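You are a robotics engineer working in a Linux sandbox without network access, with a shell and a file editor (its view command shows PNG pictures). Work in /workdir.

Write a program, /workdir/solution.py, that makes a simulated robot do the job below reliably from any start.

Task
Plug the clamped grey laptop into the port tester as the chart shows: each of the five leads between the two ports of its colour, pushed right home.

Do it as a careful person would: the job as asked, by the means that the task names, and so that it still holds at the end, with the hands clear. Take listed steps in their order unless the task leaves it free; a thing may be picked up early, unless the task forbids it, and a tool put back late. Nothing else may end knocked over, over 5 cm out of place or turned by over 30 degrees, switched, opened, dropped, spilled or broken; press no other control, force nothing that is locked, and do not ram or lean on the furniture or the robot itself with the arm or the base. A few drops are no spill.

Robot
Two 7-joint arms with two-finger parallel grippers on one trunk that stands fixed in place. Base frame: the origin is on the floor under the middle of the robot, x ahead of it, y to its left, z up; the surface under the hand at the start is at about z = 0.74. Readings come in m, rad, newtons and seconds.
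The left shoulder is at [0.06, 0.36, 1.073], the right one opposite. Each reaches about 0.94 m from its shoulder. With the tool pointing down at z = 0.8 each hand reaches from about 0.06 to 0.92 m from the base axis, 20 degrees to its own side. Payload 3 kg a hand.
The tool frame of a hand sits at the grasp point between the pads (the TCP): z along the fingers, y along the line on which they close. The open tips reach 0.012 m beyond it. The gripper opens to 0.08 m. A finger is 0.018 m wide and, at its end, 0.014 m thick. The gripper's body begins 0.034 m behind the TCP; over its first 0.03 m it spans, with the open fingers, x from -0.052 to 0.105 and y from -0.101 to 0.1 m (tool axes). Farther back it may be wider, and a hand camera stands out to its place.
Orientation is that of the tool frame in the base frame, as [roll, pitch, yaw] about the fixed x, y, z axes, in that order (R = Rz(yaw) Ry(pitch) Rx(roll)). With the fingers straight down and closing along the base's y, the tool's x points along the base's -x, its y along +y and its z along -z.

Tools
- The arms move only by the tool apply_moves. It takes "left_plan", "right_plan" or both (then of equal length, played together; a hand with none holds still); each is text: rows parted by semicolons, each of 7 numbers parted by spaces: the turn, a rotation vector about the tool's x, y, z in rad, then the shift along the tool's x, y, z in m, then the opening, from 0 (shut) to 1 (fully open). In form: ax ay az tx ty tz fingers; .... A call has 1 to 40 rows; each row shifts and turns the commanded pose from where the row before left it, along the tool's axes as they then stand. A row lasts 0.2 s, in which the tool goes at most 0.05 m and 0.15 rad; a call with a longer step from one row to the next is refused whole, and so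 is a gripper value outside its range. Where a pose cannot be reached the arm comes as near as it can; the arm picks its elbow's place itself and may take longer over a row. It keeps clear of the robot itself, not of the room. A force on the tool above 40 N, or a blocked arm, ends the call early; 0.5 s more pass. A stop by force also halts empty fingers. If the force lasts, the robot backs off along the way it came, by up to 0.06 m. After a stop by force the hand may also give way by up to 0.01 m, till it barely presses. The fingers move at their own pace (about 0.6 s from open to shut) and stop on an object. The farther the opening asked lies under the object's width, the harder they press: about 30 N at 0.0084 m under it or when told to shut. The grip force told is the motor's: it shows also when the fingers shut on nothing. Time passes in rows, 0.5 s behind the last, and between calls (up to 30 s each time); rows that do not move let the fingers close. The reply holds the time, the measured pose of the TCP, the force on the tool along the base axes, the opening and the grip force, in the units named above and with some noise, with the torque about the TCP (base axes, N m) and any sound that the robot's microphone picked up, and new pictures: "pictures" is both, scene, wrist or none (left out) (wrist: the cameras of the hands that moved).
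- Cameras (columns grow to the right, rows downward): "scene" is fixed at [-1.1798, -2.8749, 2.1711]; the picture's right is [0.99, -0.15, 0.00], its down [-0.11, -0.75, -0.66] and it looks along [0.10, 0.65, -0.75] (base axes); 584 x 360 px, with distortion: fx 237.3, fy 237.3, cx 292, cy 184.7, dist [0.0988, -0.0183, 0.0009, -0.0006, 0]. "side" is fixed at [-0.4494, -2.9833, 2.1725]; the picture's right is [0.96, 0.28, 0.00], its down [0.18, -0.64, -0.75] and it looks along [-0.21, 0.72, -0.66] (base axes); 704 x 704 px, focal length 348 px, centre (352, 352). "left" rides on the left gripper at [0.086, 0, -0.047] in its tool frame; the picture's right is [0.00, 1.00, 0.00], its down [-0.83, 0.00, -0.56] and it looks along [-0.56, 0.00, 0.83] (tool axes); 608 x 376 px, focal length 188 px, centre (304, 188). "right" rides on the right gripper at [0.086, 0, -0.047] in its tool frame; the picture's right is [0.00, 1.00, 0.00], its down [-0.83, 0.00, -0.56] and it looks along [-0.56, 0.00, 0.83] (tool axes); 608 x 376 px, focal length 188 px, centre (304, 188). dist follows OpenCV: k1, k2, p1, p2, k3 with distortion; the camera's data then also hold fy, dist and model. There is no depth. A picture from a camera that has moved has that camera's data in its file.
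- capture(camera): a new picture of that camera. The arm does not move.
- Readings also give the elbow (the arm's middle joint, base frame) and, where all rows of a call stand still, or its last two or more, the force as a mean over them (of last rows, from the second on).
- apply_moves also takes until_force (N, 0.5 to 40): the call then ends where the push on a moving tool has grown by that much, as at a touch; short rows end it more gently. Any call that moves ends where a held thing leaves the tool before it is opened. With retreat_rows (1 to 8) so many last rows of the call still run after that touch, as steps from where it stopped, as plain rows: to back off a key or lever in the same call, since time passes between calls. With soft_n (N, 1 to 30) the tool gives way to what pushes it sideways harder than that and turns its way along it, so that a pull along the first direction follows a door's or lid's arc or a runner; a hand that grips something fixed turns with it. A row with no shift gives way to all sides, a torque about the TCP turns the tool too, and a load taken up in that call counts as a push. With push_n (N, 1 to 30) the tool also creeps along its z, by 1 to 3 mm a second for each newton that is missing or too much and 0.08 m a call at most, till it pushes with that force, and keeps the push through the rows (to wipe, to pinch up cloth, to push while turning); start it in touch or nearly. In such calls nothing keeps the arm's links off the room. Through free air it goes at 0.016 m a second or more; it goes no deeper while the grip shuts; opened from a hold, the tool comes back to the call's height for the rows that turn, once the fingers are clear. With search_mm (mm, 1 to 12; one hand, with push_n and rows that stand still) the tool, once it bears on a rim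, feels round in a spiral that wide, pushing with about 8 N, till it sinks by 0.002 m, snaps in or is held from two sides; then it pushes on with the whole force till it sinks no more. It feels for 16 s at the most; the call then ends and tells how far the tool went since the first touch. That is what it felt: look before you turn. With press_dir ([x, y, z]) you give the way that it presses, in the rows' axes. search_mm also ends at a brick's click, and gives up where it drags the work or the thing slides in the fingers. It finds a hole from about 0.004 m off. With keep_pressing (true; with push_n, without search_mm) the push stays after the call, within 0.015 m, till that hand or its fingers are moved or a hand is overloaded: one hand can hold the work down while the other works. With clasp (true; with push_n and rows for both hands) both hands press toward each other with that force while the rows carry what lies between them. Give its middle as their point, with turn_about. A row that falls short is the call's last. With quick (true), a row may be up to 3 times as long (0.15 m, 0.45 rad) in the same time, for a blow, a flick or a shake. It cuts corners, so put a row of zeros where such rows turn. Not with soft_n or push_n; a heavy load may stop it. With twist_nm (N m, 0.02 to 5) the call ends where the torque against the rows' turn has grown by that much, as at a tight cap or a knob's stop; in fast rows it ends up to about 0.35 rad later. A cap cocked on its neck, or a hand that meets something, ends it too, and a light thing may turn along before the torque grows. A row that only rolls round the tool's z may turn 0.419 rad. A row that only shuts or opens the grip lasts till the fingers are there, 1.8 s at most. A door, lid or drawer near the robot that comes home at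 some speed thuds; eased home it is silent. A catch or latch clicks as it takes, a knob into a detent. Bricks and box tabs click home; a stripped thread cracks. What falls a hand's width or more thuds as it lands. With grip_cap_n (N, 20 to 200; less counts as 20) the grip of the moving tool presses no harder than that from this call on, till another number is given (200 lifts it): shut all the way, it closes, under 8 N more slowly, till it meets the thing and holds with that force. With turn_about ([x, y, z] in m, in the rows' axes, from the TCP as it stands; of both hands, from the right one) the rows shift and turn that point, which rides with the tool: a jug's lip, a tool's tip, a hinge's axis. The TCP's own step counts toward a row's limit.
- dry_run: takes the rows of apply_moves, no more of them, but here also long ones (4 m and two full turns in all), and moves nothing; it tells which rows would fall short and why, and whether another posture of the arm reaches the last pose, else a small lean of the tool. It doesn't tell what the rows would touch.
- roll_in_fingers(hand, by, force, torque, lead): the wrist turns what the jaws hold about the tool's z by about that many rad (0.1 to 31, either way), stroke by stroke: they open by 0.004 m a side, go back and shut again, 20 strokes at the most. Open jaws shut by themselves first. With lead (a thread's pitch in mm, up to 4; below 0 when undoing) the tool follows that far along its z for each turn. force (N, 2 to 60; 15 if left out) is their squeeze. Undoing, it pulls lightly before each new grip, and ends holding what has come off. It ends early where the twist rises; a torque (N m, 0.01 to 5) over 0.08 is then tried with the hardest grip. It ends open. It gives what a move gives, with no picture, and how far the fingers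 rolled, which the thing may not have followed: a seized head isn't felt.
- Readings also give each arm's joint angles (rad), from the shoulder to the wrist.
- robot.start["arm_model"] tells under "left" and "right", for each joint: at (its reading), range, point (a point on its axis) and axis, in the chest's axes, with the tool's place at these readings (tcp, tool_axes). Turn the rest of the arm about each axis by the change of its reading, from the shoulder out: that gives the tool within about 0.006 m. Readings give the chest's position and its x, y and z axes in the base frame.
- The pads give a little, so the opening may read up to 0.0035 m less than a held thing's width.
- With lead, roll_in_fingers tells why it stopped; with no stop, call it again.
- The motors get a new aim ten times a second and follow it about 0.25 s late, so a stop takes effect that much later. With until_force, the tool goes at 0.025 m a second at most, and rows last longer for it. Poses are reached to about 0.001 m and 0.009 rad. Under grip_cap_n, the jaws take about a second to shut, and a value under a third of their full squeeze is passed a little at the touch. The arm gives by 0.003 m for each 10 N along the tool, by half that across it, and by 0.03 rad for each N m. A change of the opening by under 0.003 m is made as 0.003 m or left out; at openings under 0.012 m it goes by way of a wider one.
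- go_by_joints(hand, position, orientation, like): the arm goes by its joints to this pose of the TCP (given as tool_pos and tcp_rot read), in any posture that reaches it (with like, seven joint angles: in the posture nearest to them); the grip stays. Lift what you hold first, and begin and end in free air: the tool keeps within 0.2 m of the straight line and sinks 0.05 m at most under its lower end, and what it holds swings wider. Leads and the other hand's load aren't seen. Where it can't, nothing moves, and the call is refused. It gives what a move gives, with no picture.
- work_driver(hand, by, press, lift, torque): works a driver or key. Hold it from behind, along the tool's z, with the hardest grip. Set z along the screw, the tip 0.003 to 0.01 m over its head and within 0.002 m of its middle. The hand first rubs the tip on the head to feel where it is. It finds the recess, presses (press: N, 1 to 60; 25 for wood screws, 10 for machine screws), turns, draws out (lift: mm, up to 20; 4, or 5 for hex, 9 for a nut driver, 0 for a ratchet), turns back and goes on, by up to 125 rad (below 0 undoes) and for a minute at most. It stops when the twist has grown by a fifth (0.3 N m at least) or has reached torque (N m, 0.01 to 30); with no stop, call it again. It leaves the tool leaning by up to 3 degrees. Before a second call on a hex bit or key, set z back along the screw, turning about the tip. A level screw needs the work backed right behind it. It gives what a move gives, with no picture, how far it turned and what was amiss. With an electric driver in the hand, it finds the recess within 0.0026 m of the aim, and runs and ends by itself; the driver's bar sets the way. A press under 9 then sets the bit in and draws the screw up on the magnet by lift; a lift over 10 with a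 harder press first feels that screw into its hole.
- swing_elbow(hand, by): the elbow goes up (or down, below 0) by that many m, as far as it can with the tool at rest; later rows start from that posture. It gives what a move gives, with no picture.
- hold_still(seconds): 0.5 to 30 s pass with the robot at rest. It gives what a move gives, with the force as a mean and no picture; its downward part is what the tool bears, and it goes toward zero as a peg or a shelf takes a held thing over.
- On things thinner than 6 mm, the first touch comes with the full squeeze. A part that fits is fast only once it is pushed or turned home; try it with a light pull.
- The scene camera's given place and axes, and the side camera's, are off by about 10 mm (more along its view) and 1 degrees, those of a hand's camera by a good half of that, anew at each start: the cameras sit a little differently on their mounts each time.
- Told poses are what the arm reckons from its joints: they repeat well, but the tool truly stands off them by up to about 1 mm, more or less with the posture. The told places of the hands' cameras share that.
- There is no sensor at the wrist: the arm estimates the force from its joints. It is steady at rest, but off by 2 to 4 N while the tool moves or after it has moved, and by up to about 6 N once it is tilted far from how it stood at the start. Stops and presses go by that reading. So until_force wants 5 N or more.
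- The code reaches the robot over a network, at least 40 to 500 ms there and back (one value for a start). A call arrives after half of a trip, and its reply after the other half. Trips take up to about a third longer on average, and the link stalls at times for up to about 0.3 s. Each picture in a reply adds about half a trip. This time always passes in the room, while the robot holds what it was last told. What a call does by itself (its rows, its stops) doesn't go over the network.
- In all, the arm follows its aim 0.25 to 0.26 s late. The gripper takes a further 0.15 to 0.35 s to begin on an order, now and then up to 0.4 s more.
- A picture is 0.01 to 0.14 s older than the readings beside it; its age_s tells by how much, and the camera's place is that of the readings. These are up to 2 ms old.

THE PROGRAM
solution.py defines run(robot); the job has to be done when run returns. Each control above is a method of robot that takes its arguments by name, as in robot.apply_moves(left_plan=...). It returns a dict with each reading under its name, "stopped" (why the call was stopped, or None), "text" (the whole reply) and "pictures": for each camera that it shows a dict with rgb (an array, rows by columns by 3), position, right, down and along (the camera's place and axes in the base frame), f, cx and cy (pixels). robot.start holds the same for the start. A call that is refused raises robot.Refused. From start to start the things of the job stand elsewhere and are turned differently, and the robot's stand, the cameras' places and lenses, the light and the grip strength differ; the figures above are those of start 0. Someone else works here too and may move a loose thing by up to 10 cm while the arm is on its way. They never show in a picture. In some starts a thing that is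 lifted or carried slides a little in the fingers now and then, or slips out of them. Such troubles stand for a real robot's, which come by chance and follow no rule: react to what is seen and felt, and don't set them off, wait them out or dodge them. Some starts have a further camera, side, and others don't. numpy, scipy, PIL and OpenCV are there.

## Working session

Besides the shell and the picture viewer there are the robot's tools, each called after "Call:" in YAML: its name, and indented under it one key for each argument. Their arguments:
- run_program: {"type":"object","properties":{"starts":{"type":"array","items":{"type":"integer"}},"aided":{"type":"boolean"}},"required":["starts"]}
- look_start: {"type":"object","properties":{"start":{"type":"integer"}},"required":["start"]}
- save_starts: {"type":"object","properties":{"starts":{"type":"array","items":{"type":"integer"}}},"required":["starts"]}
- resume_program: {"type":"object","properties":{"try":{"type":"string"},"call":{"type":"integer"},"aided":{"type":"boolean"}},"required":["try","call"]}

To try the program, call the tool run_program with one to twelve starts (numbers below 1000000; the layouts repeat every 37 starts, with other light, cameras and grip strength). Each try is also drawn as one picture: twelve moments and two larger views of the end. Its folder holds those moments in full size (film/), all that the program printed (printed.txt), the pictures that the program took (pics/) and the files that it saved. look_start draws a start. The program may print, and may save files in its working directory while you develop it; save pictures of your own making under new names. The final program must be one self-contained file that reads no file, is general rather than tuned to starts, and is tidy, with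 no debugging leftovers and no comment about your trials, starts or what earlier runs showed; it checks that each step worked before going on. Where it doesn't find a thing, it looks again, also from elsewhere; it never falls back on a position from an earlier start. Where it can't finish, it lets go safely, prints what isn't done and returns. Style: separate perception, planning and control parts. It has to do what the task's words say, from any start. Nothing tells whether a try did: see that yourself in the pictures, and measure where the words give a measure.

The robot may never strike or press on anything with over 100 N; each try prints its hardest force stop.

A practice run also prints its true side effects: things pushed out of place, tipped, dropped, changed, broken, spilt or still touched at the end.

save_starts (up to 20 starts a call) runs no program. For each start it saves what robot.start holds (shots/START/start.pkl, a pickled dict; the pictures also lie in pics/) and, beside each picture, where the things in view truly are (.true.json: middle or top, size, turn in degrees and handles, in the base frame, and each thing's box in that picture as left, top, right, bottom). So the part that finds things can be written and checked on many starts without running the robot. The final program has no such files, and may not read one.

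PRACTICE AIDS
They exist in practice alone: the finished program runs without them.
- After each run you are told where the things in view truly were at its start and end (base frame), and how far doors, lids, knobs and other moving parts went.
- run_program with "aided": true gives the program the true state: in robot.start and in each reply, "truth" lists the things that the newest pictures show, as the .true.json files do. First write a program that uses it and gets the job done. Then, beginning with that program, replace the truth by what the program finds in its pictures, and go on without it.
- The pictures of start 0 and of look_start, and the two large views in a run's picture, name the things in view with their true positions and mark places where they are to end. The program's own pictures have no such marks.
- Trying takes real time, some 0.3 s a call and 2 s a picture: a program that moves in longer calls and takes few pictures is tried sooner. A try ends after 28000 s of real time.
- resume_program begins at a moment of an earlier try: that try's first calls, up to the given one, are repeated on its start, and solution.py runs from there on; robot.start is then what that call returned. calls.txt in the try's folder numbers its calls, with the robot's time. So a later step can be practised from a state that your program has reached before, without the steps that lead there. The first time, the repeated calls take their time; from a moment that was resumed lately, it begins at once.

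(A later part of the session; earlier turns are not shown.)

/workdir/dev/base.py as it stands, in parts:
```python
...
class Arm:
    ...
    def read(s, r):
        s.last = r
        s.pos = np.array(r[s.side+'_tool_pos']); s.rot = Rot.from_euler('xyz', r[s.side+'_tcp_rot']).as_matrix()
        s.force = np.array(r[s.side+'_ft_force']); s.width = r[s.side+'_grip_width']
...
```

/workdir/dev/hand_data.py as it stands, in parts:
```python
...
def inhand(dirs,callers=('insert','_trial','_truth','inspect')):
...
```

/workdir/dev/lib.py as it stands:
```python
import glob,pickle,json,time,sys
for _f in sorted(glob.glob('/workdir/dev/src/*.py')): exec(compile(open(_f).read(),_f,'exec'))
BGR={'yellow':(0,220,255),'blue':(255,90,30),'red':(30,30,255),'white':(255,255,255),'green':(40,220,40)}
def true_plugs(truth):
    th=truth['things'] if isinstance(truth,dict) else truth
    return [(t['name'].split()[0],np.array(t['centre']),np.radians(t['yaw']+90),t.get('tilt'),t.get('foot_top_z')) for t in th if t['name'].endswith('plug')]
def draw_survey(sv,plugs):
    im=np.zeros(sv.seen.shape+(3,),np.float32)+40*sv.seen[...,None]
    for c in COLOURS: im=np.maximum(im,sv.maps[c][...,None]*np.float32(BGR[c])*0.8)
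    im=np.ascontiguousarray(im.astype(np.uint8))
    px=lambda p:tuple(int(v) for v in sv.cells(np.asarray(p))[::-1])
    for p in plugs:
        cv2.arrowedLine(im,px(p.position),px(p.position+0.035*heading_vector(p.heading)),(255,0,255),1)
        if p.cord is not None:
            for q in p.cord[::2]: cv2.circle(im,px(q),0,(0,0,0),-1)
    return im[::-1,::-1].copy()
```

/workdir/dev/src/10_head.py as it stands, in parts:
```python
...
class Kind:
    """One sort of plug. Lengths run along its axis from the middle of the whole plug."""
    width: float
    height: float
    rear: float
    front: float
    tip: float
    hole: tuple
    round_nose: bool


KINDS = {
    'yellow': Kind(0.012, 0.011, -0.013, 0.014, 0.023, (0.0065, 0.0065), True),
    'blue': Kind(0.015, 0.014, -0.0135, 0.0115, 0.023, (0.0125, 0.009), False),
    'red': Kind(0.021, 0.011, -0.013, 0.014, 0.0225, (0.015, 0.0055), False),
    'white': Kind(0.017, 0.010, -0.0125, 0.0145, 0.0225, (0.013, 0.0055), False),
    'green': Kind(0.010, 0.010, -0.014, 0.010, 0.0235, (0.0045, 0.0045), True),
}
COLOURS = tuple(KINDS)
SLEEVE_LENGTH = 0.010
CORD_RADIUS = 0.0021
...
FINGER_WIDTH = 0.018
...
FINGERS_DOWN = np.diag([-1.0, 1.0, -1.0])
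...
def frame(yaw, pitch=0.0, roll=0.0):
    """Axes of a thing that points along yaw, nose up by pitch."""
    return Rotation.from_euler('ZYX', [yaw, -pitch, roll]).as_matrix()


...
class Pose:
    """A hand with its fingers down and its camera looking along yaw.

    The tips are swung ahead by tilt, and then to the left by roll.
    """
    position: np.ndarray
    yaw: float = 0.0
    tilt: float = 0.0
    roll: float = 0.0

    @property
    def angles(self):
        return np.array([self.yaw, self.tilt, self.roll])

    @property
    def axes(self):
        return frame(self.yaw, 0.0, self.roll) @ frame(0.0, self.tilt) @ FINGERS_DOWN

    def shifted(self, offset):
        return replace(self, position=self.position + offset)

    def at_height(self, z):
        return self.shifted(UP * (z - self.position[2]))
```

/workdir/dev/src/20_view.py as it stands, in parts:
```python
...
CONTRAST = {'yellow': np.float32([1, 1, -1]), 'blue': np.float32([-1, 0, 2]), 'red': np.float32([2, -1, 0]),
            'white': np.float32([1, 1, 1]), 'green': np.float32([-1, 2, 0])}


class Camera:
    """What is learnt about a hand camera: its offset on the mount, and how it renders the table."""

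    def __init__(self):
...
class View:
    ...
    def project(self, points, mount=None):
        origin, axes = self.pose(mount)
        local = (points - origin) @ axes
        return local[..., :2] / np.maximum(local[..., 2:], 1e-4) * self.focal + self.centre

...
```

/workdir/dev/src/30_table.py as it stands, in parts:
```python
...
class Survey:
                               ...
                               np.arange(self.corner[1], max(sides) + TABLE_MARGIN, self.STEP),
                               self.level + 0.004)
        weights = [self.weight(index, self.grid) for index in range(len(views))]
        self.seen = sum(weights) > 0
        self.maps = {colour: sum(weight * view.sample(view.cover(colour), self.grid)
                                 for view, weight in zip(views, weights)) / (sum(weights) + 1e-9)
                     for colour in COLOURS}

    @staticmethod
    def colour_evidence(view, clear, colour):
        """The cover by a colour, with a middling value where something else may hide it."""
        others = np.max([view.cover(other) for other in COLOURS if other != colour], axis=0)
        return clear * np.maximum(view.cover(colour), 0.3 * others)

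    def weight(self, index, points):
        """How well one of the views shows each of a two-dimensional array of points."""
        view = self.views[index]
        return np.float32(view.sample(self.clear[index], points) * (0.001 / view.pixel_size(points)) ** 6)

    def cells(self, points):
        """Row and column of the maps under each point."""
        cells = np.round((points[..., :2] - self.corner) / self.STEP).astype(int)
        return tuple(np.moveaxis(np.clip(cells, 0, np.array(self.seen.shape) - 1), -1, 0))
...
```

View /workdir/view/a.png

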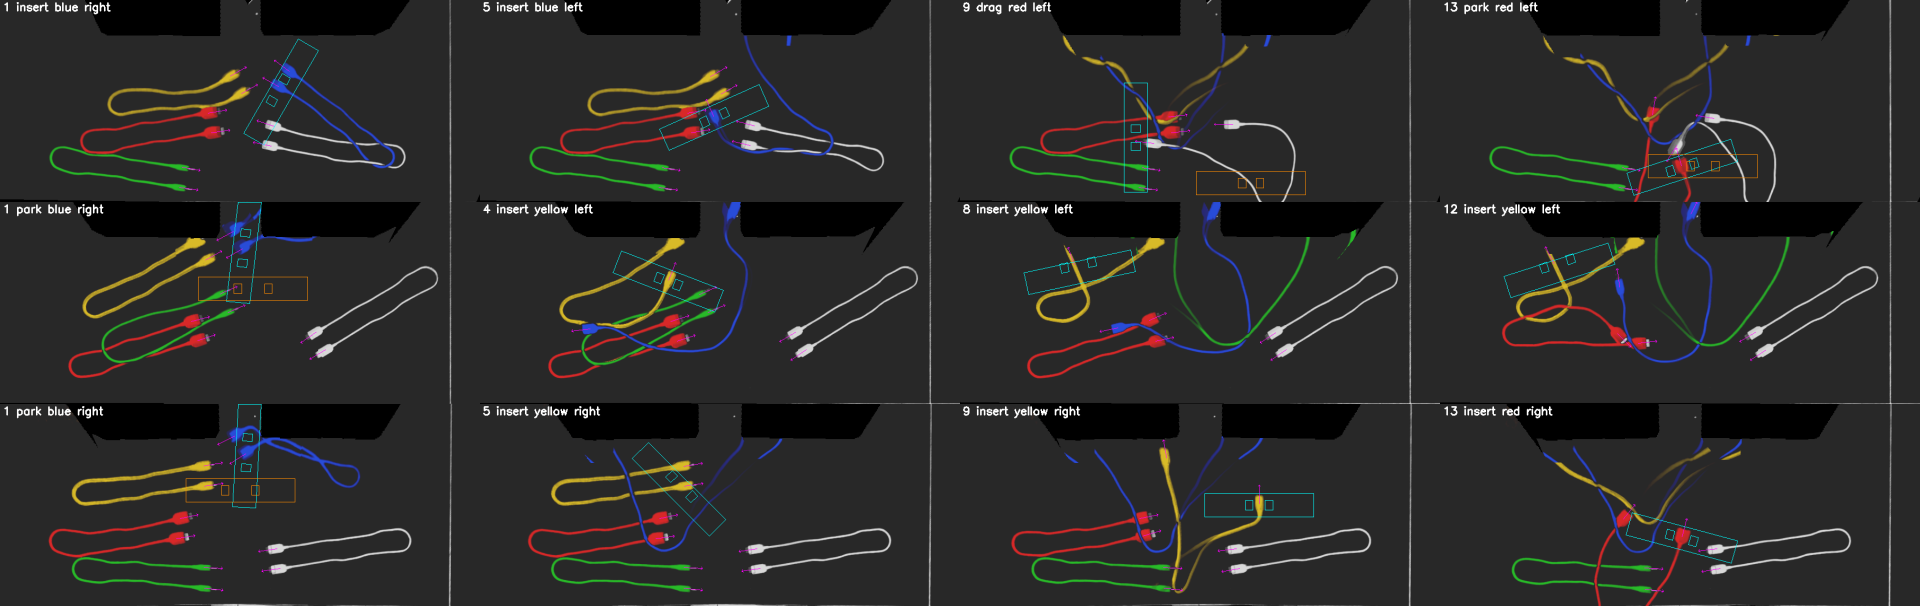

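```bash
cd /workdir && grep -h "|" runs/014_start*/log.txt | cut -c1-170; grep -h -i "search" runs/014_start0/calls.txt | head -3 | cut -c1-600; cat dev/exp_elbow.py; cat runs/012_start6/printed.txt | cut -c1-200 | head -30
```

```text
blue roll5 | search left 9 ax 3 p -3 | sweep left 6 ax 3 p -1 | push SNAP left -1 ax -0 p 0
blue roll12 | search left 10 ax 0 p 0 | sweep left 7 ax 0 p 0 | push SNAP left -1 ax -2 p 0
blue pitch10 | search left 5 ax -2 p 5 | wiggle left 5 ax -2 p 4 | push left 2 ax -4 p 2
blue weak | search left 3 ax -4 p 0 | released left 3 ax -4 p 0 | shut w3.8 left 3 ax 30 p 0 | press left 1 ax 27 p 2
yellow pitch10 | search left 2 ax 5 p 13 | wiggle left 2 ax 5 p 13 | push left 2 ax -1 p 13
yellow weak | search left 3 ax -1 p 7 | released left 3 ax -1 p 7 | shut w4.5 left 3 ax 27 p 7 | press left 2 ax 26 p 15
white roll5 | search left 5 ax 3 p -9 | sweep left 7 ax 3 p -7 | push left -0 ax -4 p 2
white roll12 | search left 5 ax -4 p 0 | sweep left 5 ax -5 p -1 | push left 5 ax -9 p 2
white pitch10 | search left 5 ax -10 p 8 | wiggle left 5 ax -10 p 8 | push left 5 ax -10 p 7
white weak | search left 6 ax -11 p -10 | released left 6 ax -11 p -1 | shut w5.6 left 5 ax 22 p 1 | press left -0 ax 22 p 5
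green pitch10 | search left 5 ax 4 p 5 | wiggle left 5 ax 3 p 4 | push SNAP left -1 ax -0 p 2
green weak | search left 5 ax -1 p -4 | released left 5 ax -1 p -3 | shut w3.8 left 5 ax 31 p -3 | press SNAP left -1 ax 25 p -1
red roll5 | search left 6 ax 2 p -1 | sweep left 6 ax 2 p 0 | push SNAP left -0 ax -3 p 0
red roll12 | search left 7 ax -3 p -2 | sweep left 6 ax -2 p -1 | push left 6 ax -11 p 2
red pitch10 | search left 6 ax -10 p 8 | wiggle left 6 ax -10 p 8 | push left 6 ax -10 p 7
red weak | search left 6 ax -11 p 0 | released left 6 ax -11 p 0 | shut w4.6 left 6 ax 25 p 0 | press left 1 ax 21 p 5
blue roll5 | search left 9 ax 2 p 0 | sweep left 7 ax 2 p 1 | push SNAP left -1 ax -1 p 1
blue roll12 | search left 10 ax -1 p 0 | sweep left 7 ax -1 p 1 | push left 1 ax -4 p 0
blue pitch10 | search SNAP left -1 ax -0 p 0
blue weak | search left 4 ax 0 p -1 | released left 4 ax 0 p -1 | shut w3.8 left 4 ax 30 p -1 | press SNAP left -1 ax 28 p 1
yellow pitch-10 | search left 3 ax 2 p -16 | wiggle left 3 ax 2 p -16 | push left 3 ax -6 p -15
yellow weak | search left 4 ax -4 p 0 | released left 4 ax -4 p 0 | shut w4.6 left 4 ax 26 p 0 | press left 3 ax 22 p 5
green pitch-10 | search left 118 ax -119 p 0 FELL | wiggle left 118 ax -119 p 0 FELL | push left 118 ax -120 p 0 FELL
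green weak | search left 118 ax -117 p 0 FELL | released left 118 ax -117 p 0 FELL | shut w0.0 left 118 ax -85 p 0 FELL | press left 118 ax -115 p 0 FELL
white roll5 | search left -7 ax 3 p 77 | sweep left -7 ax 4 p 83 | push left -7 ax 4 p 82
white roll12 | search left -7 ax 4 p 80 | sweep left -7 ax 4 p 81 | push left -7 ax 3 p 81
white pitch-10 | search left -4 ax 1 p 74 | wiggle left -5 ax 2 p 74 | push left -5 ax 2 p 74
white weak | search left -7 ax 4 p 84 | released left -5 ax 2 p 78 | shut w0.0 left 41 ax -15 p 0 FELL | press left 41 ax -43 p 0 FELL
red roll5 | search left 6 ax 4 p -5 | sweep left 6 ax 3 p -3 | push SNAP left 1 ax -3 p 0
red roll12 | search left 8 ax -3 p -4 | sweep left 7 ax -3 p -2 | push left 7 ax -9 p 0
red pitch10 | search left 7 ax -8 p 12 | wiggle left 7 ax -9 p 12 | push left 7 ax -9 p 14
red weak | search left 7 ax -10 p 3 | released left 7 ax -10 p 3 | shut w5.3 left 7 ax 24 p 3 | press left 2 ax 22 p 5


def run(robot):
    arms=Arms(robot); out=open('log.txt','w')
    def go(x,y,z,yaw,tilt=0,side='left'):
        g=Pose(np.array([x,y,z]),np.radians(yaw),tilt); rows=arms.rows_through(side,[g]); mx=0
        for i in range(0,len(rows),6):
            arms.play({side:rows[i:i+6]}); mx=max(mx,abs(arms.reading[side+'_elbow'][1]))
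        r=arms.reading
        print(side[0],x,y,z,yaw,tilt,'err',round(np.linalg.norm(arms.position(side)-g.position),3),round(np.degrees(arms.pose(side).yaw)-yaw),'elbow',np.round(r[side+'_elbow'],2),'max',round(mx,2),np.round(r[side+'_joint angles'],2),r['stopped'] or '',file=out,flush=True)
    arms.move('right',Pose(np.array([0.4,-0.45,1.05])))
    go(.45,.13,.9,0,-.3); go(.36,.33,1.02,0); go(.45,.13,.9,0,-.3); go(.33,.0,.85,0); go(.33,.0,.85,-90); go(.33,.0,.85,40); go(.45,.13,.9,0,-.3); go(.36,.33,1.02,0)
    go(.45,.13,.9,0,-.3); go(.47,.17,.85,-150); go(.45,.13,.9,0,-.3); go(.36,.33,1.02,0); go(.45,.13,.9,0,-.3); go(.5,-.1,.85,60); go(.55,.2,.85,0);  go(.45,.13,.9,0,-.3); go(.45,.25,1.1,0); go(.45,.13,.9,0,-.3);go(.3,.1,.85,-110);go(.45,.13,.9,0,-.3)
    r=robot.swing_elbow(hand='left',by=0.05); print(r['text'][:200],r['left_elbow'],r['left_joint angles'],file=out)
    r=robot.swing_elbow(hand='left',by=-0.05); print(r['left_elbow'],r['left_joint angles'],file=out)
    print(robot.start['arm_model']['left'],file=out)
    print(robot.dry_run(left_plan='0 0 0 -0.6 0 0 1')['text'],file=out)
```

```bash
cd /workdir && python3 - <<'E'
import pickle,numpy as np,json,glob
d=pickle.load(open('shots/0/start.pkl','rb'))
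print(d.keys()); print(d['arm_model']['left'])
print(pickle.load(open('dev/shapes.pkl','rb')))
E
head -c 1500 runs/016_start6/calls.txt; grep -c . runs/011_start1/calls.txt
```

```text
dict_keys(['stopped', 'text', 't', 'left_tool_pos', 'left_tcp_rot', 'left_ft_force', 'left_torque', 'left_grip_width', 'left_grip_force', 'left_joint angles', 'left_elbow', 'right_tool_pos', 'right_tcp_rot', 'right_ft_force', 'right_torque', 'right_grip_width', 'right_grip_force', 'right_joint angles', 'right_elbow', 'chest position', 'chest axes', 'pictures', 'arm_model'])
{'at': [0.15115, 0.08762, 0.09879, 2.1005, -0.011, 0.95243, 0.25569], 'range': [[-2.86234, 2.86234], [-1.72788, 1.72788], [-2.86234, 2.86234], [0.10472, 3.03687], [-2.86234, 2.86234], [-0.57596, 3.12414], [-3.64774, 2.07694]], 'point': [[0.06, 0.36, 0.0], [0.06, 0.36, 0.0], [0.0873, 0.3558, 0.3148], [0.1669, 0.3355, 0.3076], [0.5164, 0.245, 0.1528], [0.5164, 0.245, 0.1528], [0.6017, 0.2227, 0.0459]], 'axis': [[0.0, 0.0, -1.0], [0.1506, 0.9886, 0.0], [-0.0865, 0.0132, -0.9962], [0.247, 0.969, -0.0086], [-0.7892, 0.2064, 0.5784], [0.2532, 0.9674, 0.0004], [-0.0017, 0.0001, 1.0]], 'slides': [False, False, False, False, False, False, False], 'tcp': [0.6019, 0.2227, -0.0541], 'tool_axes': [[-1.0, 0.0003, -0.0017], [0.0003, 1.0, -0.0001], [0.0017, -0.0001, -1.0]]}
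{'yellow': array([ 14.17077316, -13.01499278,   5.86799027,   2.58665972,
         6.53524324,   9.39680504,  14.69561437,   5.02009521,
         0.33007052]), 'blue': array([ 11.53517339, -13.21994154,   4.65171232,   2.93122084,
        10.47919103,  10.70900524,  14.55500043,   3.68042302,
         1.58946805]), 'red': array([ 14.03002813, -12.60490422,   4.65992796,   3.07911031,
        14.58805476,   8.63183256,  13.75411181,   3.65090426,
         1.87802072]), 'white': array([ 14.8754584 , -12.69131331,   4.82736176,   3.15522957,
        11.94260239,   7.16815723,  14.868591  ,   3.56222754,
         1.97065495]), 'green': array([  9.92551   , -15.26330711,   9.02511966,   3.6798574 ,
         6.51317305,  10.53248745,  12.92106035,   3.65005343,
         1.26579937])}
1 2.1 s apply_moves
2 2.2 s capture
3 2.4 s capture
4 5.2 s apply_moves
5 5.3 s capture
6 5.5 s capture
7 7.7 s apply_moves
8 7.8 s capture
9 7.9 s capture
10 10.3 s apply_moves
11 10.3 s capture
12 10.5 s capture
13 12.3 s apply_moves
14 12.4 s capture
15 12.5 s capture
16 14.8 s apply_moves
17 14.8 s capture
18 15.0 s capture
19 18.6 s apply_moves
20 18.7 s capture
21 18.8 s capture
22 25.2 s apply_moves
23 25.3 s capture
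24 26.6 s apply_moves
25 28.8 s apply_moves
26 30.4 s apply_moves
27 35.8 s apply_moves
28 37.1 s apply_moves
29 38.4 s apply_moves
30 40.1 s apply_moves
31 45.3 s apply_moves
32 45.4 s capture
33 45.5 s capture
34 50.5 s apply_moves
35 50.6 s capture
36 51.9 s apply_moves
37 53.9 s apply_moves
38 55.3 s apply_moves
39 55.4 s capture
40 60.8 s apply_moves
41 65.3 s apply_moves
42 65.3 s capture
43 68.1 s apply_moves
44 69.5 s apply_moves
45 70.8 s apply_moves
46 72.8 s apply_moves
47 72.9 s capture
48 74.3 s apply_moves
49 75.7 s apply_moves
50 77.0 s apply_moves
51 79.1 s apply_moves
52 79.2 s capture
53 81.0 s apply_moves
54 82.3 s apply_moves
55 83.5 s apply_moves
56 85.6 s apply_moves
57 85.6 s capture
58 87.0 s apply_moves
59 88.2 s apply_moves
60 89.6 s apply_moves
61 91.5 s apply_moves
62 91.6 s capture
63 96.2 s apply_moves
64 96.2 s capture
65 100.1 s apply_moves
66 100.1 s capture
67 101.3 s apply_moves
68 102.1 s apply_moves
69 105.3 s apply_moves
70 107.0 s apply_moves
71 108.2 s apply_moves
72 111.0 s apply_moves
73 111.0 s capture
74 111.2 s 416
```

```bash
cd /workdir && cp -r dev/src dev/src_v1 && python3 - <<'E'
import re
p='dev/src/10_head.py'; s=open(p).read()
s=s.replace("""    hole: tuple
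    round_nose: bool

""","""    hole: tuple
    round_nose: bool

    @property
    def on_side(self):
        return replace(self, width=self.height, height=self.width, hole=self.hole[::-1])

    @property
    def grip_place(self):
        \"\"\"Where along it to hold the plug, so that the fingers stay off the face when it is home.\"\"\"
        return min(-0.0005, self.front - FINGER_WIDTH / 2 - 0.0045)

""")
s=s.replace("Kind(0.010, 0.010, -0.014, 0.010","Kind(0.010, 0.010, -0.015, 0.010")
s=s.replace("""    @property
    def angles(self):""","""    @staticmethod
    def from_axes(position, axes):
        yaw, roll, dip = Rotation.from_matrix(axes @ FINGERS_DOWN).as_euler('ZXY')
        return Pose(position, yaw, -dip, roll)

    @property
    def angles(self):""")
open(p,'w').write(s)
open('dev/src/35_hand.py','w').write('''def plug_rings(kind):
    """Cross-sections of a plug: its front, its shoulder, its rear face and the ends of its sleeve."""
    angles = (np.arange(16) + 0.5) * np.pi / 8
    directions = np.c_[np.cos(angles), np.sin(angles)]
    sections = [(kind.front, kind.width, kind.height, 0.003),
                (kind.rear + 0.005, kind.width, kind.height, 0.003),
                (kind.rear, 0.7 * kind.width, 0.75 * kind.height, 0.0012),
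                (kind.rear, 0.007, 0.007, 0.0035),
                (kind.rear - SLEEVE_LENGTH, 0.0056, 0.0056, 0.0028)]
    return np.array([np.c_[np.full(16, along),
                           np.sign(directions) * (width / 2 - radius, height / 2 - radius) + radius * directions]
                     for along, width, height, radius in sections])


def along_outline(pixels, count):
    """Evenly spaced points on the outline of some pixels, and inward normals as long as the spacing."""
    corners = cv2.convexHull(np.float32(pixels).reshape(-1, 2))[:, 0]
    corners = np.r_[corners, corners[:1]]
    run = np.r_[0, np.cumsum(np.linalg.norm(np.diff(corners, axis=0), axis=1))]
    stations = np.linspace(0, run[-1], count + 1)
    points = np.stack([np.interp(stations, run, values) for values in corners.T], 1)
    return (points[1:] + points[:-1]) / 2, np.diff(points, axis=0)[:, ::-1] * (-1, 1)


class HeldPlugFinder:
    """Fits the edges of a plug that is seen from behind between the fingers."""

    OUTLINE, REAR_FACE, SLEEVE_END = 60, 24, 12

    def __init__(self, view, colour):
        self.view = view
        self.rings = plug_rings(KINDS[colour])
        image = np.log(cv2.GaussianBlur(view.rgb.astype(np.float32), (0, 0), 0.7) + 12)
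        image = np.dstack([image @ EDGE_TINT[colour], image.mean(-1)])
        self.slopes = [cv2.Sobel(image, cv2.CV_32F, *order, scale=1 / 8) for order in ((1, 0), (0, 1))]

    def scores(self, centre, axes, shifts):
        """How strong the edges are where this plug would have them, for each shift of the picture."""
        rings = self.view.project(centre + self.rings @ axes.T)
        points, normals = map(np.concatenate, zip(along_outline(rings[:3], self.OUTLINE),
                                                  along_outline(rings[2], self.REAR_FACE),
                                                  along_outline(rings[4], self.SLEEVE_END)))
        lengths = np.linalg.norm(normals, axis=1) + 1e-6
        normals = normals / lengths[:, None]
        index, sleeve = np.arange(len(points)), rings[4].mean(0)
        behind_cord = np.where(index < self.OUTLINE + self.REAR_FACE,
                               (abs(points[:, 0] - sleeve[0]) < np.ptp(rings[4][:, 0]) / 2 + 0.5)
                               & (points[:, 1] < rings[3][:, 1].mean()), points[:, 1] < sleeve[1])
        weights = lengths * (0.05 + abs(normals[:, 1])) * np.where(index < self.OUTLINE, 1, 0.7) * ~behind_cord
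        pixels = np.float32(points + shifts[:, None])
        slope = sum(cv2.remap(image, pixels[..., 0], pixels[..., 1], cv2.INTER_LINEAR) * normal[:, None]
                    for image, normal in zip(self.slopes, normals.T))
        strength = np.where(index < self.OUTLINE, slope[..., 0], abs(slope[..., 1]))
        return np.sign(strength) * np.sqrt(abs(strength)) @ weights / 50

    def locate(self, centre, axes):
        """The plug's shift (mm, in its own axes), pitch and roll (degrees) from the expected place."""
        def placed(values):
            return centre + axes @ values[:3] / 1000, axes @ frame(0.0, *np.radians(values[3:]))

        def surprise(values):
            return np.sqrt(1 + (values / (2.0, 1.0, 2.0, 3.0, 3.0)) ** 2) @ HOLD_PRIOR

        shifts = np.array(list(itertools.product(range(-3, 4), range(-16, 17))))
        per_mm = (self.view.project(centre + axes.T[1:] / 1000) - self.view.project(centre)).T
        candidates = []
        for pitch in range(-39, 40, 3):
            trials = np.zeros((len(shifts), 5))
            trials[:, 1:3], trials[:, 3] = np.linalg.solve(per_mm, shifts.T).T, pitch
            scores = self.scores(*placed(np.array([0, 0, 0, pitch, 0])), shifts) - surprise(trials)
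            candidates.append((scores.max(), trials[scores.argmax()]))
        start = max(candidates, key=lambda candidate: candidate[0])[1]
        simplex = start + np.array([(0, 0, 0, 0, 0), (2, 0, -1.2, 0, 0), *np.diag((0, 0.4, 0.4, 2, 4))[1:]])
        fit = minimize(lambda values: surprise(values) - self.scores(*placed(values), np.zeros((1, 2)))[0], start,
                       method='Nelder-Mead', options={'initial_simplex': simplex, 'xatol': 0.1, 'fatol': 2e-4})
        return fit.x, -fit.fun


''')
p='dev/src/20_view.py'; s=open(p).read()
s=s.replace("""'green': np.float32([-1, 2, 0])}
""","""'green': np.float32([-1, 2, 0])}
EDGE_TINT = {'yellow': np.float32([0.6, 0.6, -1]), 'blue': np.float32([-0.9, 0, 1.1]),
             'red': np.float32([1.2, -1, 0]), 'white': np.float32([-0.4, 0, 1.4]),
             'green': np.float32([-0.8, 1.6, -0.6])}
HOLD_PRIOR = np.array([0.002, 0.002, 0.002, 0.003, 0.002])
""")
open(p,'w').write(s)
E
cat > dev/t_hand4.py <<'E'
exec(open('/workdir/dev/hand_data.py').read())
S=inhand(sorted(glob.glob('runs/01[0134]_*')))
S=[s for s in S if s['gap']>0.012 and s['centre'][2]>0.775 and (KINDS[s['colour']].round_nose or -0.0016<s['width']-KINDS[s['colour']].width<0.001)]
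print(len(S))
for s in S:
    s['F']=HeldPlugFinder(s['view'],s['colour']); s['ax']=frame(s['pose'].yaw,0,s['pose'].roll)
    s['nom']=s['pos']+s['ax']@(0.002,0,KINDS[s['colour']].height/2-0.0127); s['off']=(s['centre']-s['nom'])@s['ax']*1000
for pr in ([0,0,0,0,0],[.002,.002,.002,.003,.002],[.003,.004,.003,.008,.004],[.006,.004,.006,.015,.004]):
    HOLD_PRIOR=np.array(pr); print(pr); t0=time.time()
    for c in COLOURS:
        E=[]
        for s in S:
            if s['colour']!=c: continue
            v,q=s['F'].locate(s['nom'],s['ax']); p=np.degrees(s['pitch'])
            tip=v[2]+22*np.sin(np.radians(v[3]))-s['off'][2]-22*np.sin(s['pitch'])
            E.append((*(v[:3]-s['off']),v[3]-p,v[4],tip,q,p,s['pose'].tilt))
        E=np.array(E); m=np.median(E,0); mad=np.median(abs(E-m),0)
        print('  %-6s n%d'%(c,len(E)),'med',m[:7].round(2),'mad',mad[:6].round(1),'gross pitch',(abs(E[:,3])>4.5).sum(),'(tilt0: %d/%d)'%((abs(E[:,3])>4.5)[E[:,8]<.1].sum(),(E[:,8]<.1).sum()),'truly pitched',(abs(E[:,7])>4.5).sum(),'roll>5',(abs(E[:,4])>5).sum(),'tip>3',(abs(E[:,5]-m[5])>3).sum())
    print('  %.2fs each'%((time.time()-t0)/len(S)))
E
python3 dev/t_hand4.py
```

```text
102
[0, 0, 0, 0, 0]
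  yellow n18 med [-3.61 -0.6   3.62  0.32  1.61  1.05  0.59] mad [ 3.   0.6  1.8 19.3  3.6  7.3] gross pitch 14 (tilt0: 6/9) truly pitched 6 roll>5 7 tip>3 14
  blue   n22 med [-1.28 -0.47  0.38 -3.78  0.43 -2.09  0.71] mad [1.7 0.4 1.2 2.1 2.8 2.1] gross pitch 10 (tilt0: 3/15) truly pitched 4 roll>5 8 tip>3 9
  red    n23 med [-2.87  0.06  2.16  0.5  -0.16  2.34  0.99] mad [1.  0.4 1.1 1.8 1.1 2.1] gross pitch 7 (tilt0: 5/19) truly pitched 6 roll>5 3 tip>3 8
  white  n22 med [-1.99 -0.16  1.29 -0.24  0.34  0.79  0.87] mad [1.1 0.3 1.2 3.8 1.4 1.9] gross pitch 10 (tilt0: 6/17) truly pitched 4 roll>5 2 tip>3 8
  green  n17 med [ -2.87  -0.55   3.05 -30.14   3.3   -1.3    0.41] mad [2.3 0.5 1.8 8.1 2.7 5.5] gross pitch 14 (tilt0: 9/12) truly pitched 2 roll>5 7 tip>3 10
  0.06s each
[0.002, 0.002, 0.002, 0.003, 0.002]
  yellow n18 med [-4.92 -0.7   3.83  0.5  -0.06  1.78  0.56] mad [ 2.5  0.6  1.7 10.3  4.4  6.1] gross pitch 13 (tilt0: 5/9) truly pitched 6 roll>5 6 tip>3 13
  blue   n22 med [-0.64 -0.48 -0.16 -2.66  0.82 -1.71  0.67] mad [1.6 0.4 0.8 0.8 1.6 0.9] gross pitch 7 (tilt0: 1/15) truly pitched 4 roll>5 7 tip>3 6
  red    n23 med [-3.31  0.02  2.21  0.93 -0.29  2.74  0.97] mad [1.1 0.3 1.1 2.1 0.6 2.4] gross pitch 8 (tilt0: 6/19) truly pitched 6 roll>5 2 tip>3 8
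  white  n22 med [-1.69 -0.2   0.73  0.02  0.41  0.85  0.85] mad [1.5 0.3 1.2 2.3 1.3 1.6] gross pitch 10 (tilt0: 7/17) truly pitched 4 roll>5 2 tip>3 7
  green  n17 med [-2.84 -0.7   1.81 -3.04  3.61  0.07  0.39] mad [1.5 0.3 1.4 4.9 2.3 1.6] gross pitch 9 (tilt0: 4/12) truly pitched 2 roll>5 7 tip>3 6
  0.06s each
[0.003, 0.004, 0.003, 0.008, 0.004]
  yellow n18 med [-3.86 -0.77  3.48  1.69  0.09  3.54  0.54] mad [3.2 0.5 2.6 4.2 2.9 4.2] gross pitch 8 (tilt0: 2/9) truly pitched 6 roll>5 3 tip>3 11
  blue   n22 med [-0.89 -0.46 -0.24 -2.28  0.32 -1.    0.65] mad [1.4 0.4 0.7 0.6 1.4 0.7] gross pitch 6 (tilt0: 2/15) truly pitched 4 roll>5 5 tip>3 5
  red    n23 med [-3.11  0.    2.83  0.88 -0.27  2.73  0.95] mad [1.1 0.4 1.2 2.  0.8 2.5] gross pitch 8 (tilt0: 6/19) truly pitched 6 roll>5 3 tip>3 8
  white  n22 med [-2.07 -0.11  0.45 -0.2   0.61  0.33  0.82] mad [1.4 0.3 1.1 1.6 1.3 1.3] gross pitch 9 (tilt0: 6/17) truly pitched 4 roll>5 2 tip>3 6
  green  n17 med [-2.13 -0.62  1.07 -0.06  3.16  0.42  0.36] mad [1.  0.4 1.3 1.2 2.3 1. ] gross pitch 4 (tilt0: 0/12) truly pitched 2 roll>5 5 tip>3 2
  0.06s each
[0.006, 0.004, 0.006, 0.015, 0.004]
  yellow n18 med [-3.4  -0.65  2.25  1.49  0.05  1.87  0.52] mad [3.6 0.5 2.9 3.1 2.4 3.2] gross pitch 7 (tilt0: 1/9) truly pitched 6 roll>5 2 tip>3 9
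  blue   n22 med [-1.4  -0.36 -0.14 -2.28  0.34 -1.02  0.64] mad [1.4 0.3 0.7 1.  1.4 0.6] gross pitch 5 (tilt0: 2/15) truly pitched 4 roll>5 4 tip>3 5
  red    n23 med [-2.61 -0.02  2.53  0.44 -0.28  2.66  0.91] mad [1.5 0.4 1.2 1.5 0.8 2.1] gross pitch 6 (tilt0: 5/19) truly pitched 6 roll>5 3 tip>3 7
  white  n22 med [-1.9  -0.11  0.46 -0.26  0.3   0.7   0.81] mad [0.7 0.4 1.  1.6 1.3 1.4] gross pitch 6 (tilt0: 3/17) truly pitched 4 roll>5 2 tip>3 3
  green  n17 med [-1.91 -0.54  1.3   0.21  2.51  0.84  0.34] mad [1.2 0.4 1.4 0.4 2.8 1.4] gross pitch 3 (tilt0: 0/12) truly pitched 2 roll>5 8 tip>3 4
  0.06s each
```

```bash
cd /workdir && cat > dev/t_hand5.py <<'E'
exec(open('/workdir/dev/hand_data.py').read())
S=inhand(sorted(glob.glob('runs/01[01]_*')))
last=None
for s in S:
    ax=frame(s['pose'].yaw,0,s['pose'].roll); off=(s['centre']-s['pos'])@ax*1000
    if s['centre'][2]<0.775: last=(s['name'][:-3],int(s['name'][-3:]),off,np.degrees(s['pitch'])); continue
    if last and last[0]==s['name'][:-3] and last[1]+1==int(s['name'][-3:]):
        print(s['name'],s['colour'][:3],'w%.1f'%(s['width']*1e3),'ax %.1f z %.1f'%tuple(last[2][[0,2]]),'d',(off-last[2])[[0,2]].round(1),'p %.0f->%.0f'%(last[3],np.degrees(s['pitch'])))
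E
python3 dev/t_hand5.py | awk '{printf "%s%s", $0, (NR%2?"   |   ":"\n")}'
```

```text
010_0_022 blu w14.2 ax 4.0 z -7.0 d [ 0.3 -0.3] p 1->1   |   010_0_027 blu w14.1 ax 4.9 z -8.0 d [-0.4  0.5] p 0->0
010_0_032 yel w11.2 ax 1.5 z -7.5 d [-0.3 -0.1] p 0->0   |   010_0_037 yel w11.0 ax 9.9 z -9.2 d [ 0.  -0.7] p 0->0
010_0_042 red w20.3 ax -2.1 z -7.3 d [-0.2 -1.3] p 0->0   |   010_0_047 red w20.2 ax 2.0 z -7.3 d [ 0.4 -0.7] p 0->1
010_0_055 whi w16.2 ax 1.6 z -8.4 d [0.9 0.1] p 0->0   |   010_0_063 whi w16.2 ax 1.1 z -9.2 d [-0.5 -0.1] p 0->0
010_0_068 gre w9.1 ax 2.1 z -8.4 d [ 0.9 -0.8] p 0->0   |   010_0_076 gre w9.9 ax 0.4 z -7.2 d [-0.5 -0.8] p 0->0
011_1_023 blu w14.1 ax 12.6 z -7.2 d [-1.5  0.1] p 0->0   |   011_1_031 blu w14.1 ax 3.8 z -6.0 d [-0.2 -0. ] p -2->-2
011_1_036 yel w10.9 ax 7.2 z -8.8 d [-0.5 -0.3] p 0->0   |   011_1_044 yel w10.9 ax 4.0 z -5.9 d [-0.3 -0.1] p -7->-7
011_1_062 red w19.9 ax 3.7 z -6.9 d [0.2 0.2] p -2->-2   |   011_1_073 red w19.9 ax 4.7 z -7.0 d [-0.9 -1. ] p 0->0
011_1_083 red w19.7 ax 5.0 z -10.6 d [-1.4  0.2] p 0->0   |   011_1_088 whi w15.8 ax 7.8 z -11.0 d [ 0.2 -0.4] p 0->-1
011_1_093 gre w9.0 ax 4.6 z -7.6 d [-0.  -0.4] p 0->3   |   011_1_098 gre w9.0 ax 7.0 z -9.6 d [-0.1  0. ] p 0->0
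011_1_106 gre w9.5 ax 3.1 z -7.3 d [-0.2 -0.5] p 4->4   |   011_13_019 blu w13.3 ax 2.6 z -3.8 d [-0.7 -0.8] p 8->8
011_13_027 yel w11.1 ax 4.8 z -7.5 d [-0.3 -0.4] p -1->-2   |   011_13_032 gre w9.2 ax 2.6 z -7.9 d [-0.1 -0.6] p 0->0
011_13_037 gre w9.2 ax 4.5 z -7.9 d [-0.2  0.9] p -2->-2   |   011_13_060 blu w13.3 ax 1.8 z -4.7 d [ 0.  -0.1] p 0->0
011_13_068 blu w13.3 ax 1.4 z -4.2 d [0.7 0.8] p -3->-2   |   011_13_100 blu w13.3 ax 1.6 z -5.5 d [0.1 0.4] p 1->1
011_13_117 blu w13.3 ax 1.8 z -5.3 d [0.1 0.4] p -1->-1   |   011_13_131 blu w13.3 ax 0.7 z -4.3 d [-0.3  0.6] p 0->0
011_13_145 blu w13.3 ax 1.4 z -4.7 d [-0.2 -0.7] p 0->1   |   011_13_156 whi w16.3 ax 1.7 z -7.8 d [-0.1  0. ] p 0->-1
011_13_161 whi w16.3 ax 2.9 z -8.9 d [0.  0.8] p 0->0   |   011_18_016 yel w10.8 ax 9.8 z -8.5 d [ 1.1 -0.4] p 0->0
011_18_021 yel w11.1 ax 6.7 z -8.3 d [-0.3 -0. ] p 5->7   |   011_18_026 yel w12.9 ax -1.1 z -4.9 d [ 0.1 -0.4] p 0->0
011_18_034 blu w14.1 ax 3.1 z -6.9 d [0.4 0.4] p 0->1   |   011_18_039 blu w14.1 ax 9.2 z -8.1 d [-0.5  0.1] p 0->0
011_18_047 red w20.4 ax 5.3 z -6.2 d [ 0.2 -0.9] p 0->0   |   011_18_058 red w20.1 ax 2.9 z -6.9 d [ 0.3 -0.6] p -5->-5
011_18_063 whi w16.2 ax 3.6 z -8.2 d [0.7 0.4] p 0->0   |   011_18_071 whi w16.2 ax 3.2 z -10.1 d [-0.8  0.1] p 0->0
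011_18_076 gre w9.0 ax 3.4 z -7.6 d [ 0.8 -0.2] p 0->0   |   011_18_084 gre w9.0 ax 4.2 z -9.0 d [-0.2  0.2] p -2->-2
011_27_019 blu w14.1 ax 2.6 z -8.1 d [0.  0.6] p -2->-1   |   011_27_027 blu w14.1 ax 2.7 z -7.7 d [-0.1  0.1] p 0->0
011_27_032 yel w10.8 ax 8.8 z -9.6 d [ 0.8 -1. ] p 0->11   |   011_27_037 yel w12.3 ax -2.7 z -6.0 d [-0.2 -0.6] p 15->15
011_27_048 yel w10.2 ax 0.5 z -8.0 d [-0.1 -0. ] p 0->0   |   011_27_056 yel w10.2 ax 2.2 z -9.8 d [-0.8 -0.9] p 0->0
011_27_064 red w20.1 ax 2.8 z -8.8 d [-0.3 -0.7] p 0->0   |   011_27_078 red w19.8 ax 4.8 z -9.2 d [ 0.2 -0.8] p 0->1
011_27_083 whi w15.9 ax 2.2 z -9.5 d [-0.1 -0.6] p 0->0   |   011_27_088 whi w15.9 ax 10.0 z -10.2 d [0.1 0.3] p 0->0
011_27_099 gre w8.7 ax 2.0 z -9.9 d [ 0.  -0.2] p 0->0   |   011_27_107 gre w8.7 ax 2.2 z -10.9 d [-0.2  0.1] p 0->0
011_32_037 blu w13.7 ax -5.6 z -2.6 d [-0.2 -0.5] p 12->12   |   011_32_049 blu w15.5 ax 3.8 z -5.5 d [ 0.5 -0.2] p 0->0
011_32_057 blu w15.9 ax 1.9 z -5.3 d [ 0.1 -1. ] p 0->1   |   011_32_068 blu w14.7 ax 2.9 z -6.0 d [0.2 0.3] p 0->0
011_32_073 yel w11.2 ax 8.6 z -9.1 d [-0.4  0.1] p -2->-2   |   011_32_084 yel w11.1 ax 2.2 z -8.6 d [ 0.7 -0.1] p -4->-3
011_32_095 gre w8.8 ax 8.1 z -11.4 d [ 1.3 -0.3] p 0->0   |   011_32_106 gre w9.2 ax 5.8 z -8.8 d [0.6 0. ] p 0->-1
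011_6_019 blu w14.3 ax 3.0 z -7.0 d [0.2 0.1] p 0->0   |   011_6_024 blu w14.3 ax 4.3 z -8.8 d [-0.4  0. ] p 0->0
011_6_029 yel w11.1 ax 5.6 z -9.3 d [ 0.2 -0.7] p 0->0   |   011_6_037 yel w11.2 ax 2.2 z -6.5 d [-0.1  0.3] p -5->-4
011_6_048 red w20.1 ax 3.6 z -7.8 d [ 0.5 -1.2] p 0->0   |   011_6_053 red w20.2 ax 3.2 z -8.0 d [ 0.  -0.7] p 0->0
011_6_058 whi w16.0 ax 6.3 z -10.5 d [-0.2  0.5] p 0->0   |   011_6_063 whi w16.2 ax 7.1 z -8.1 d [0.1 0.3] p 0->0
011_6_071 whi w16.8 ax -0.7 z -2.8 d [-0. -1.] p 18->18   |   011_6_114 gre w8.8 ax 3.9 z -10.9 d [-0.1 -0.2] p -2->-1
011_6_122 gre w9.2 ax 2.3 z -9.0 d [ 0.2 -0.2] p -1->-1   |   
```

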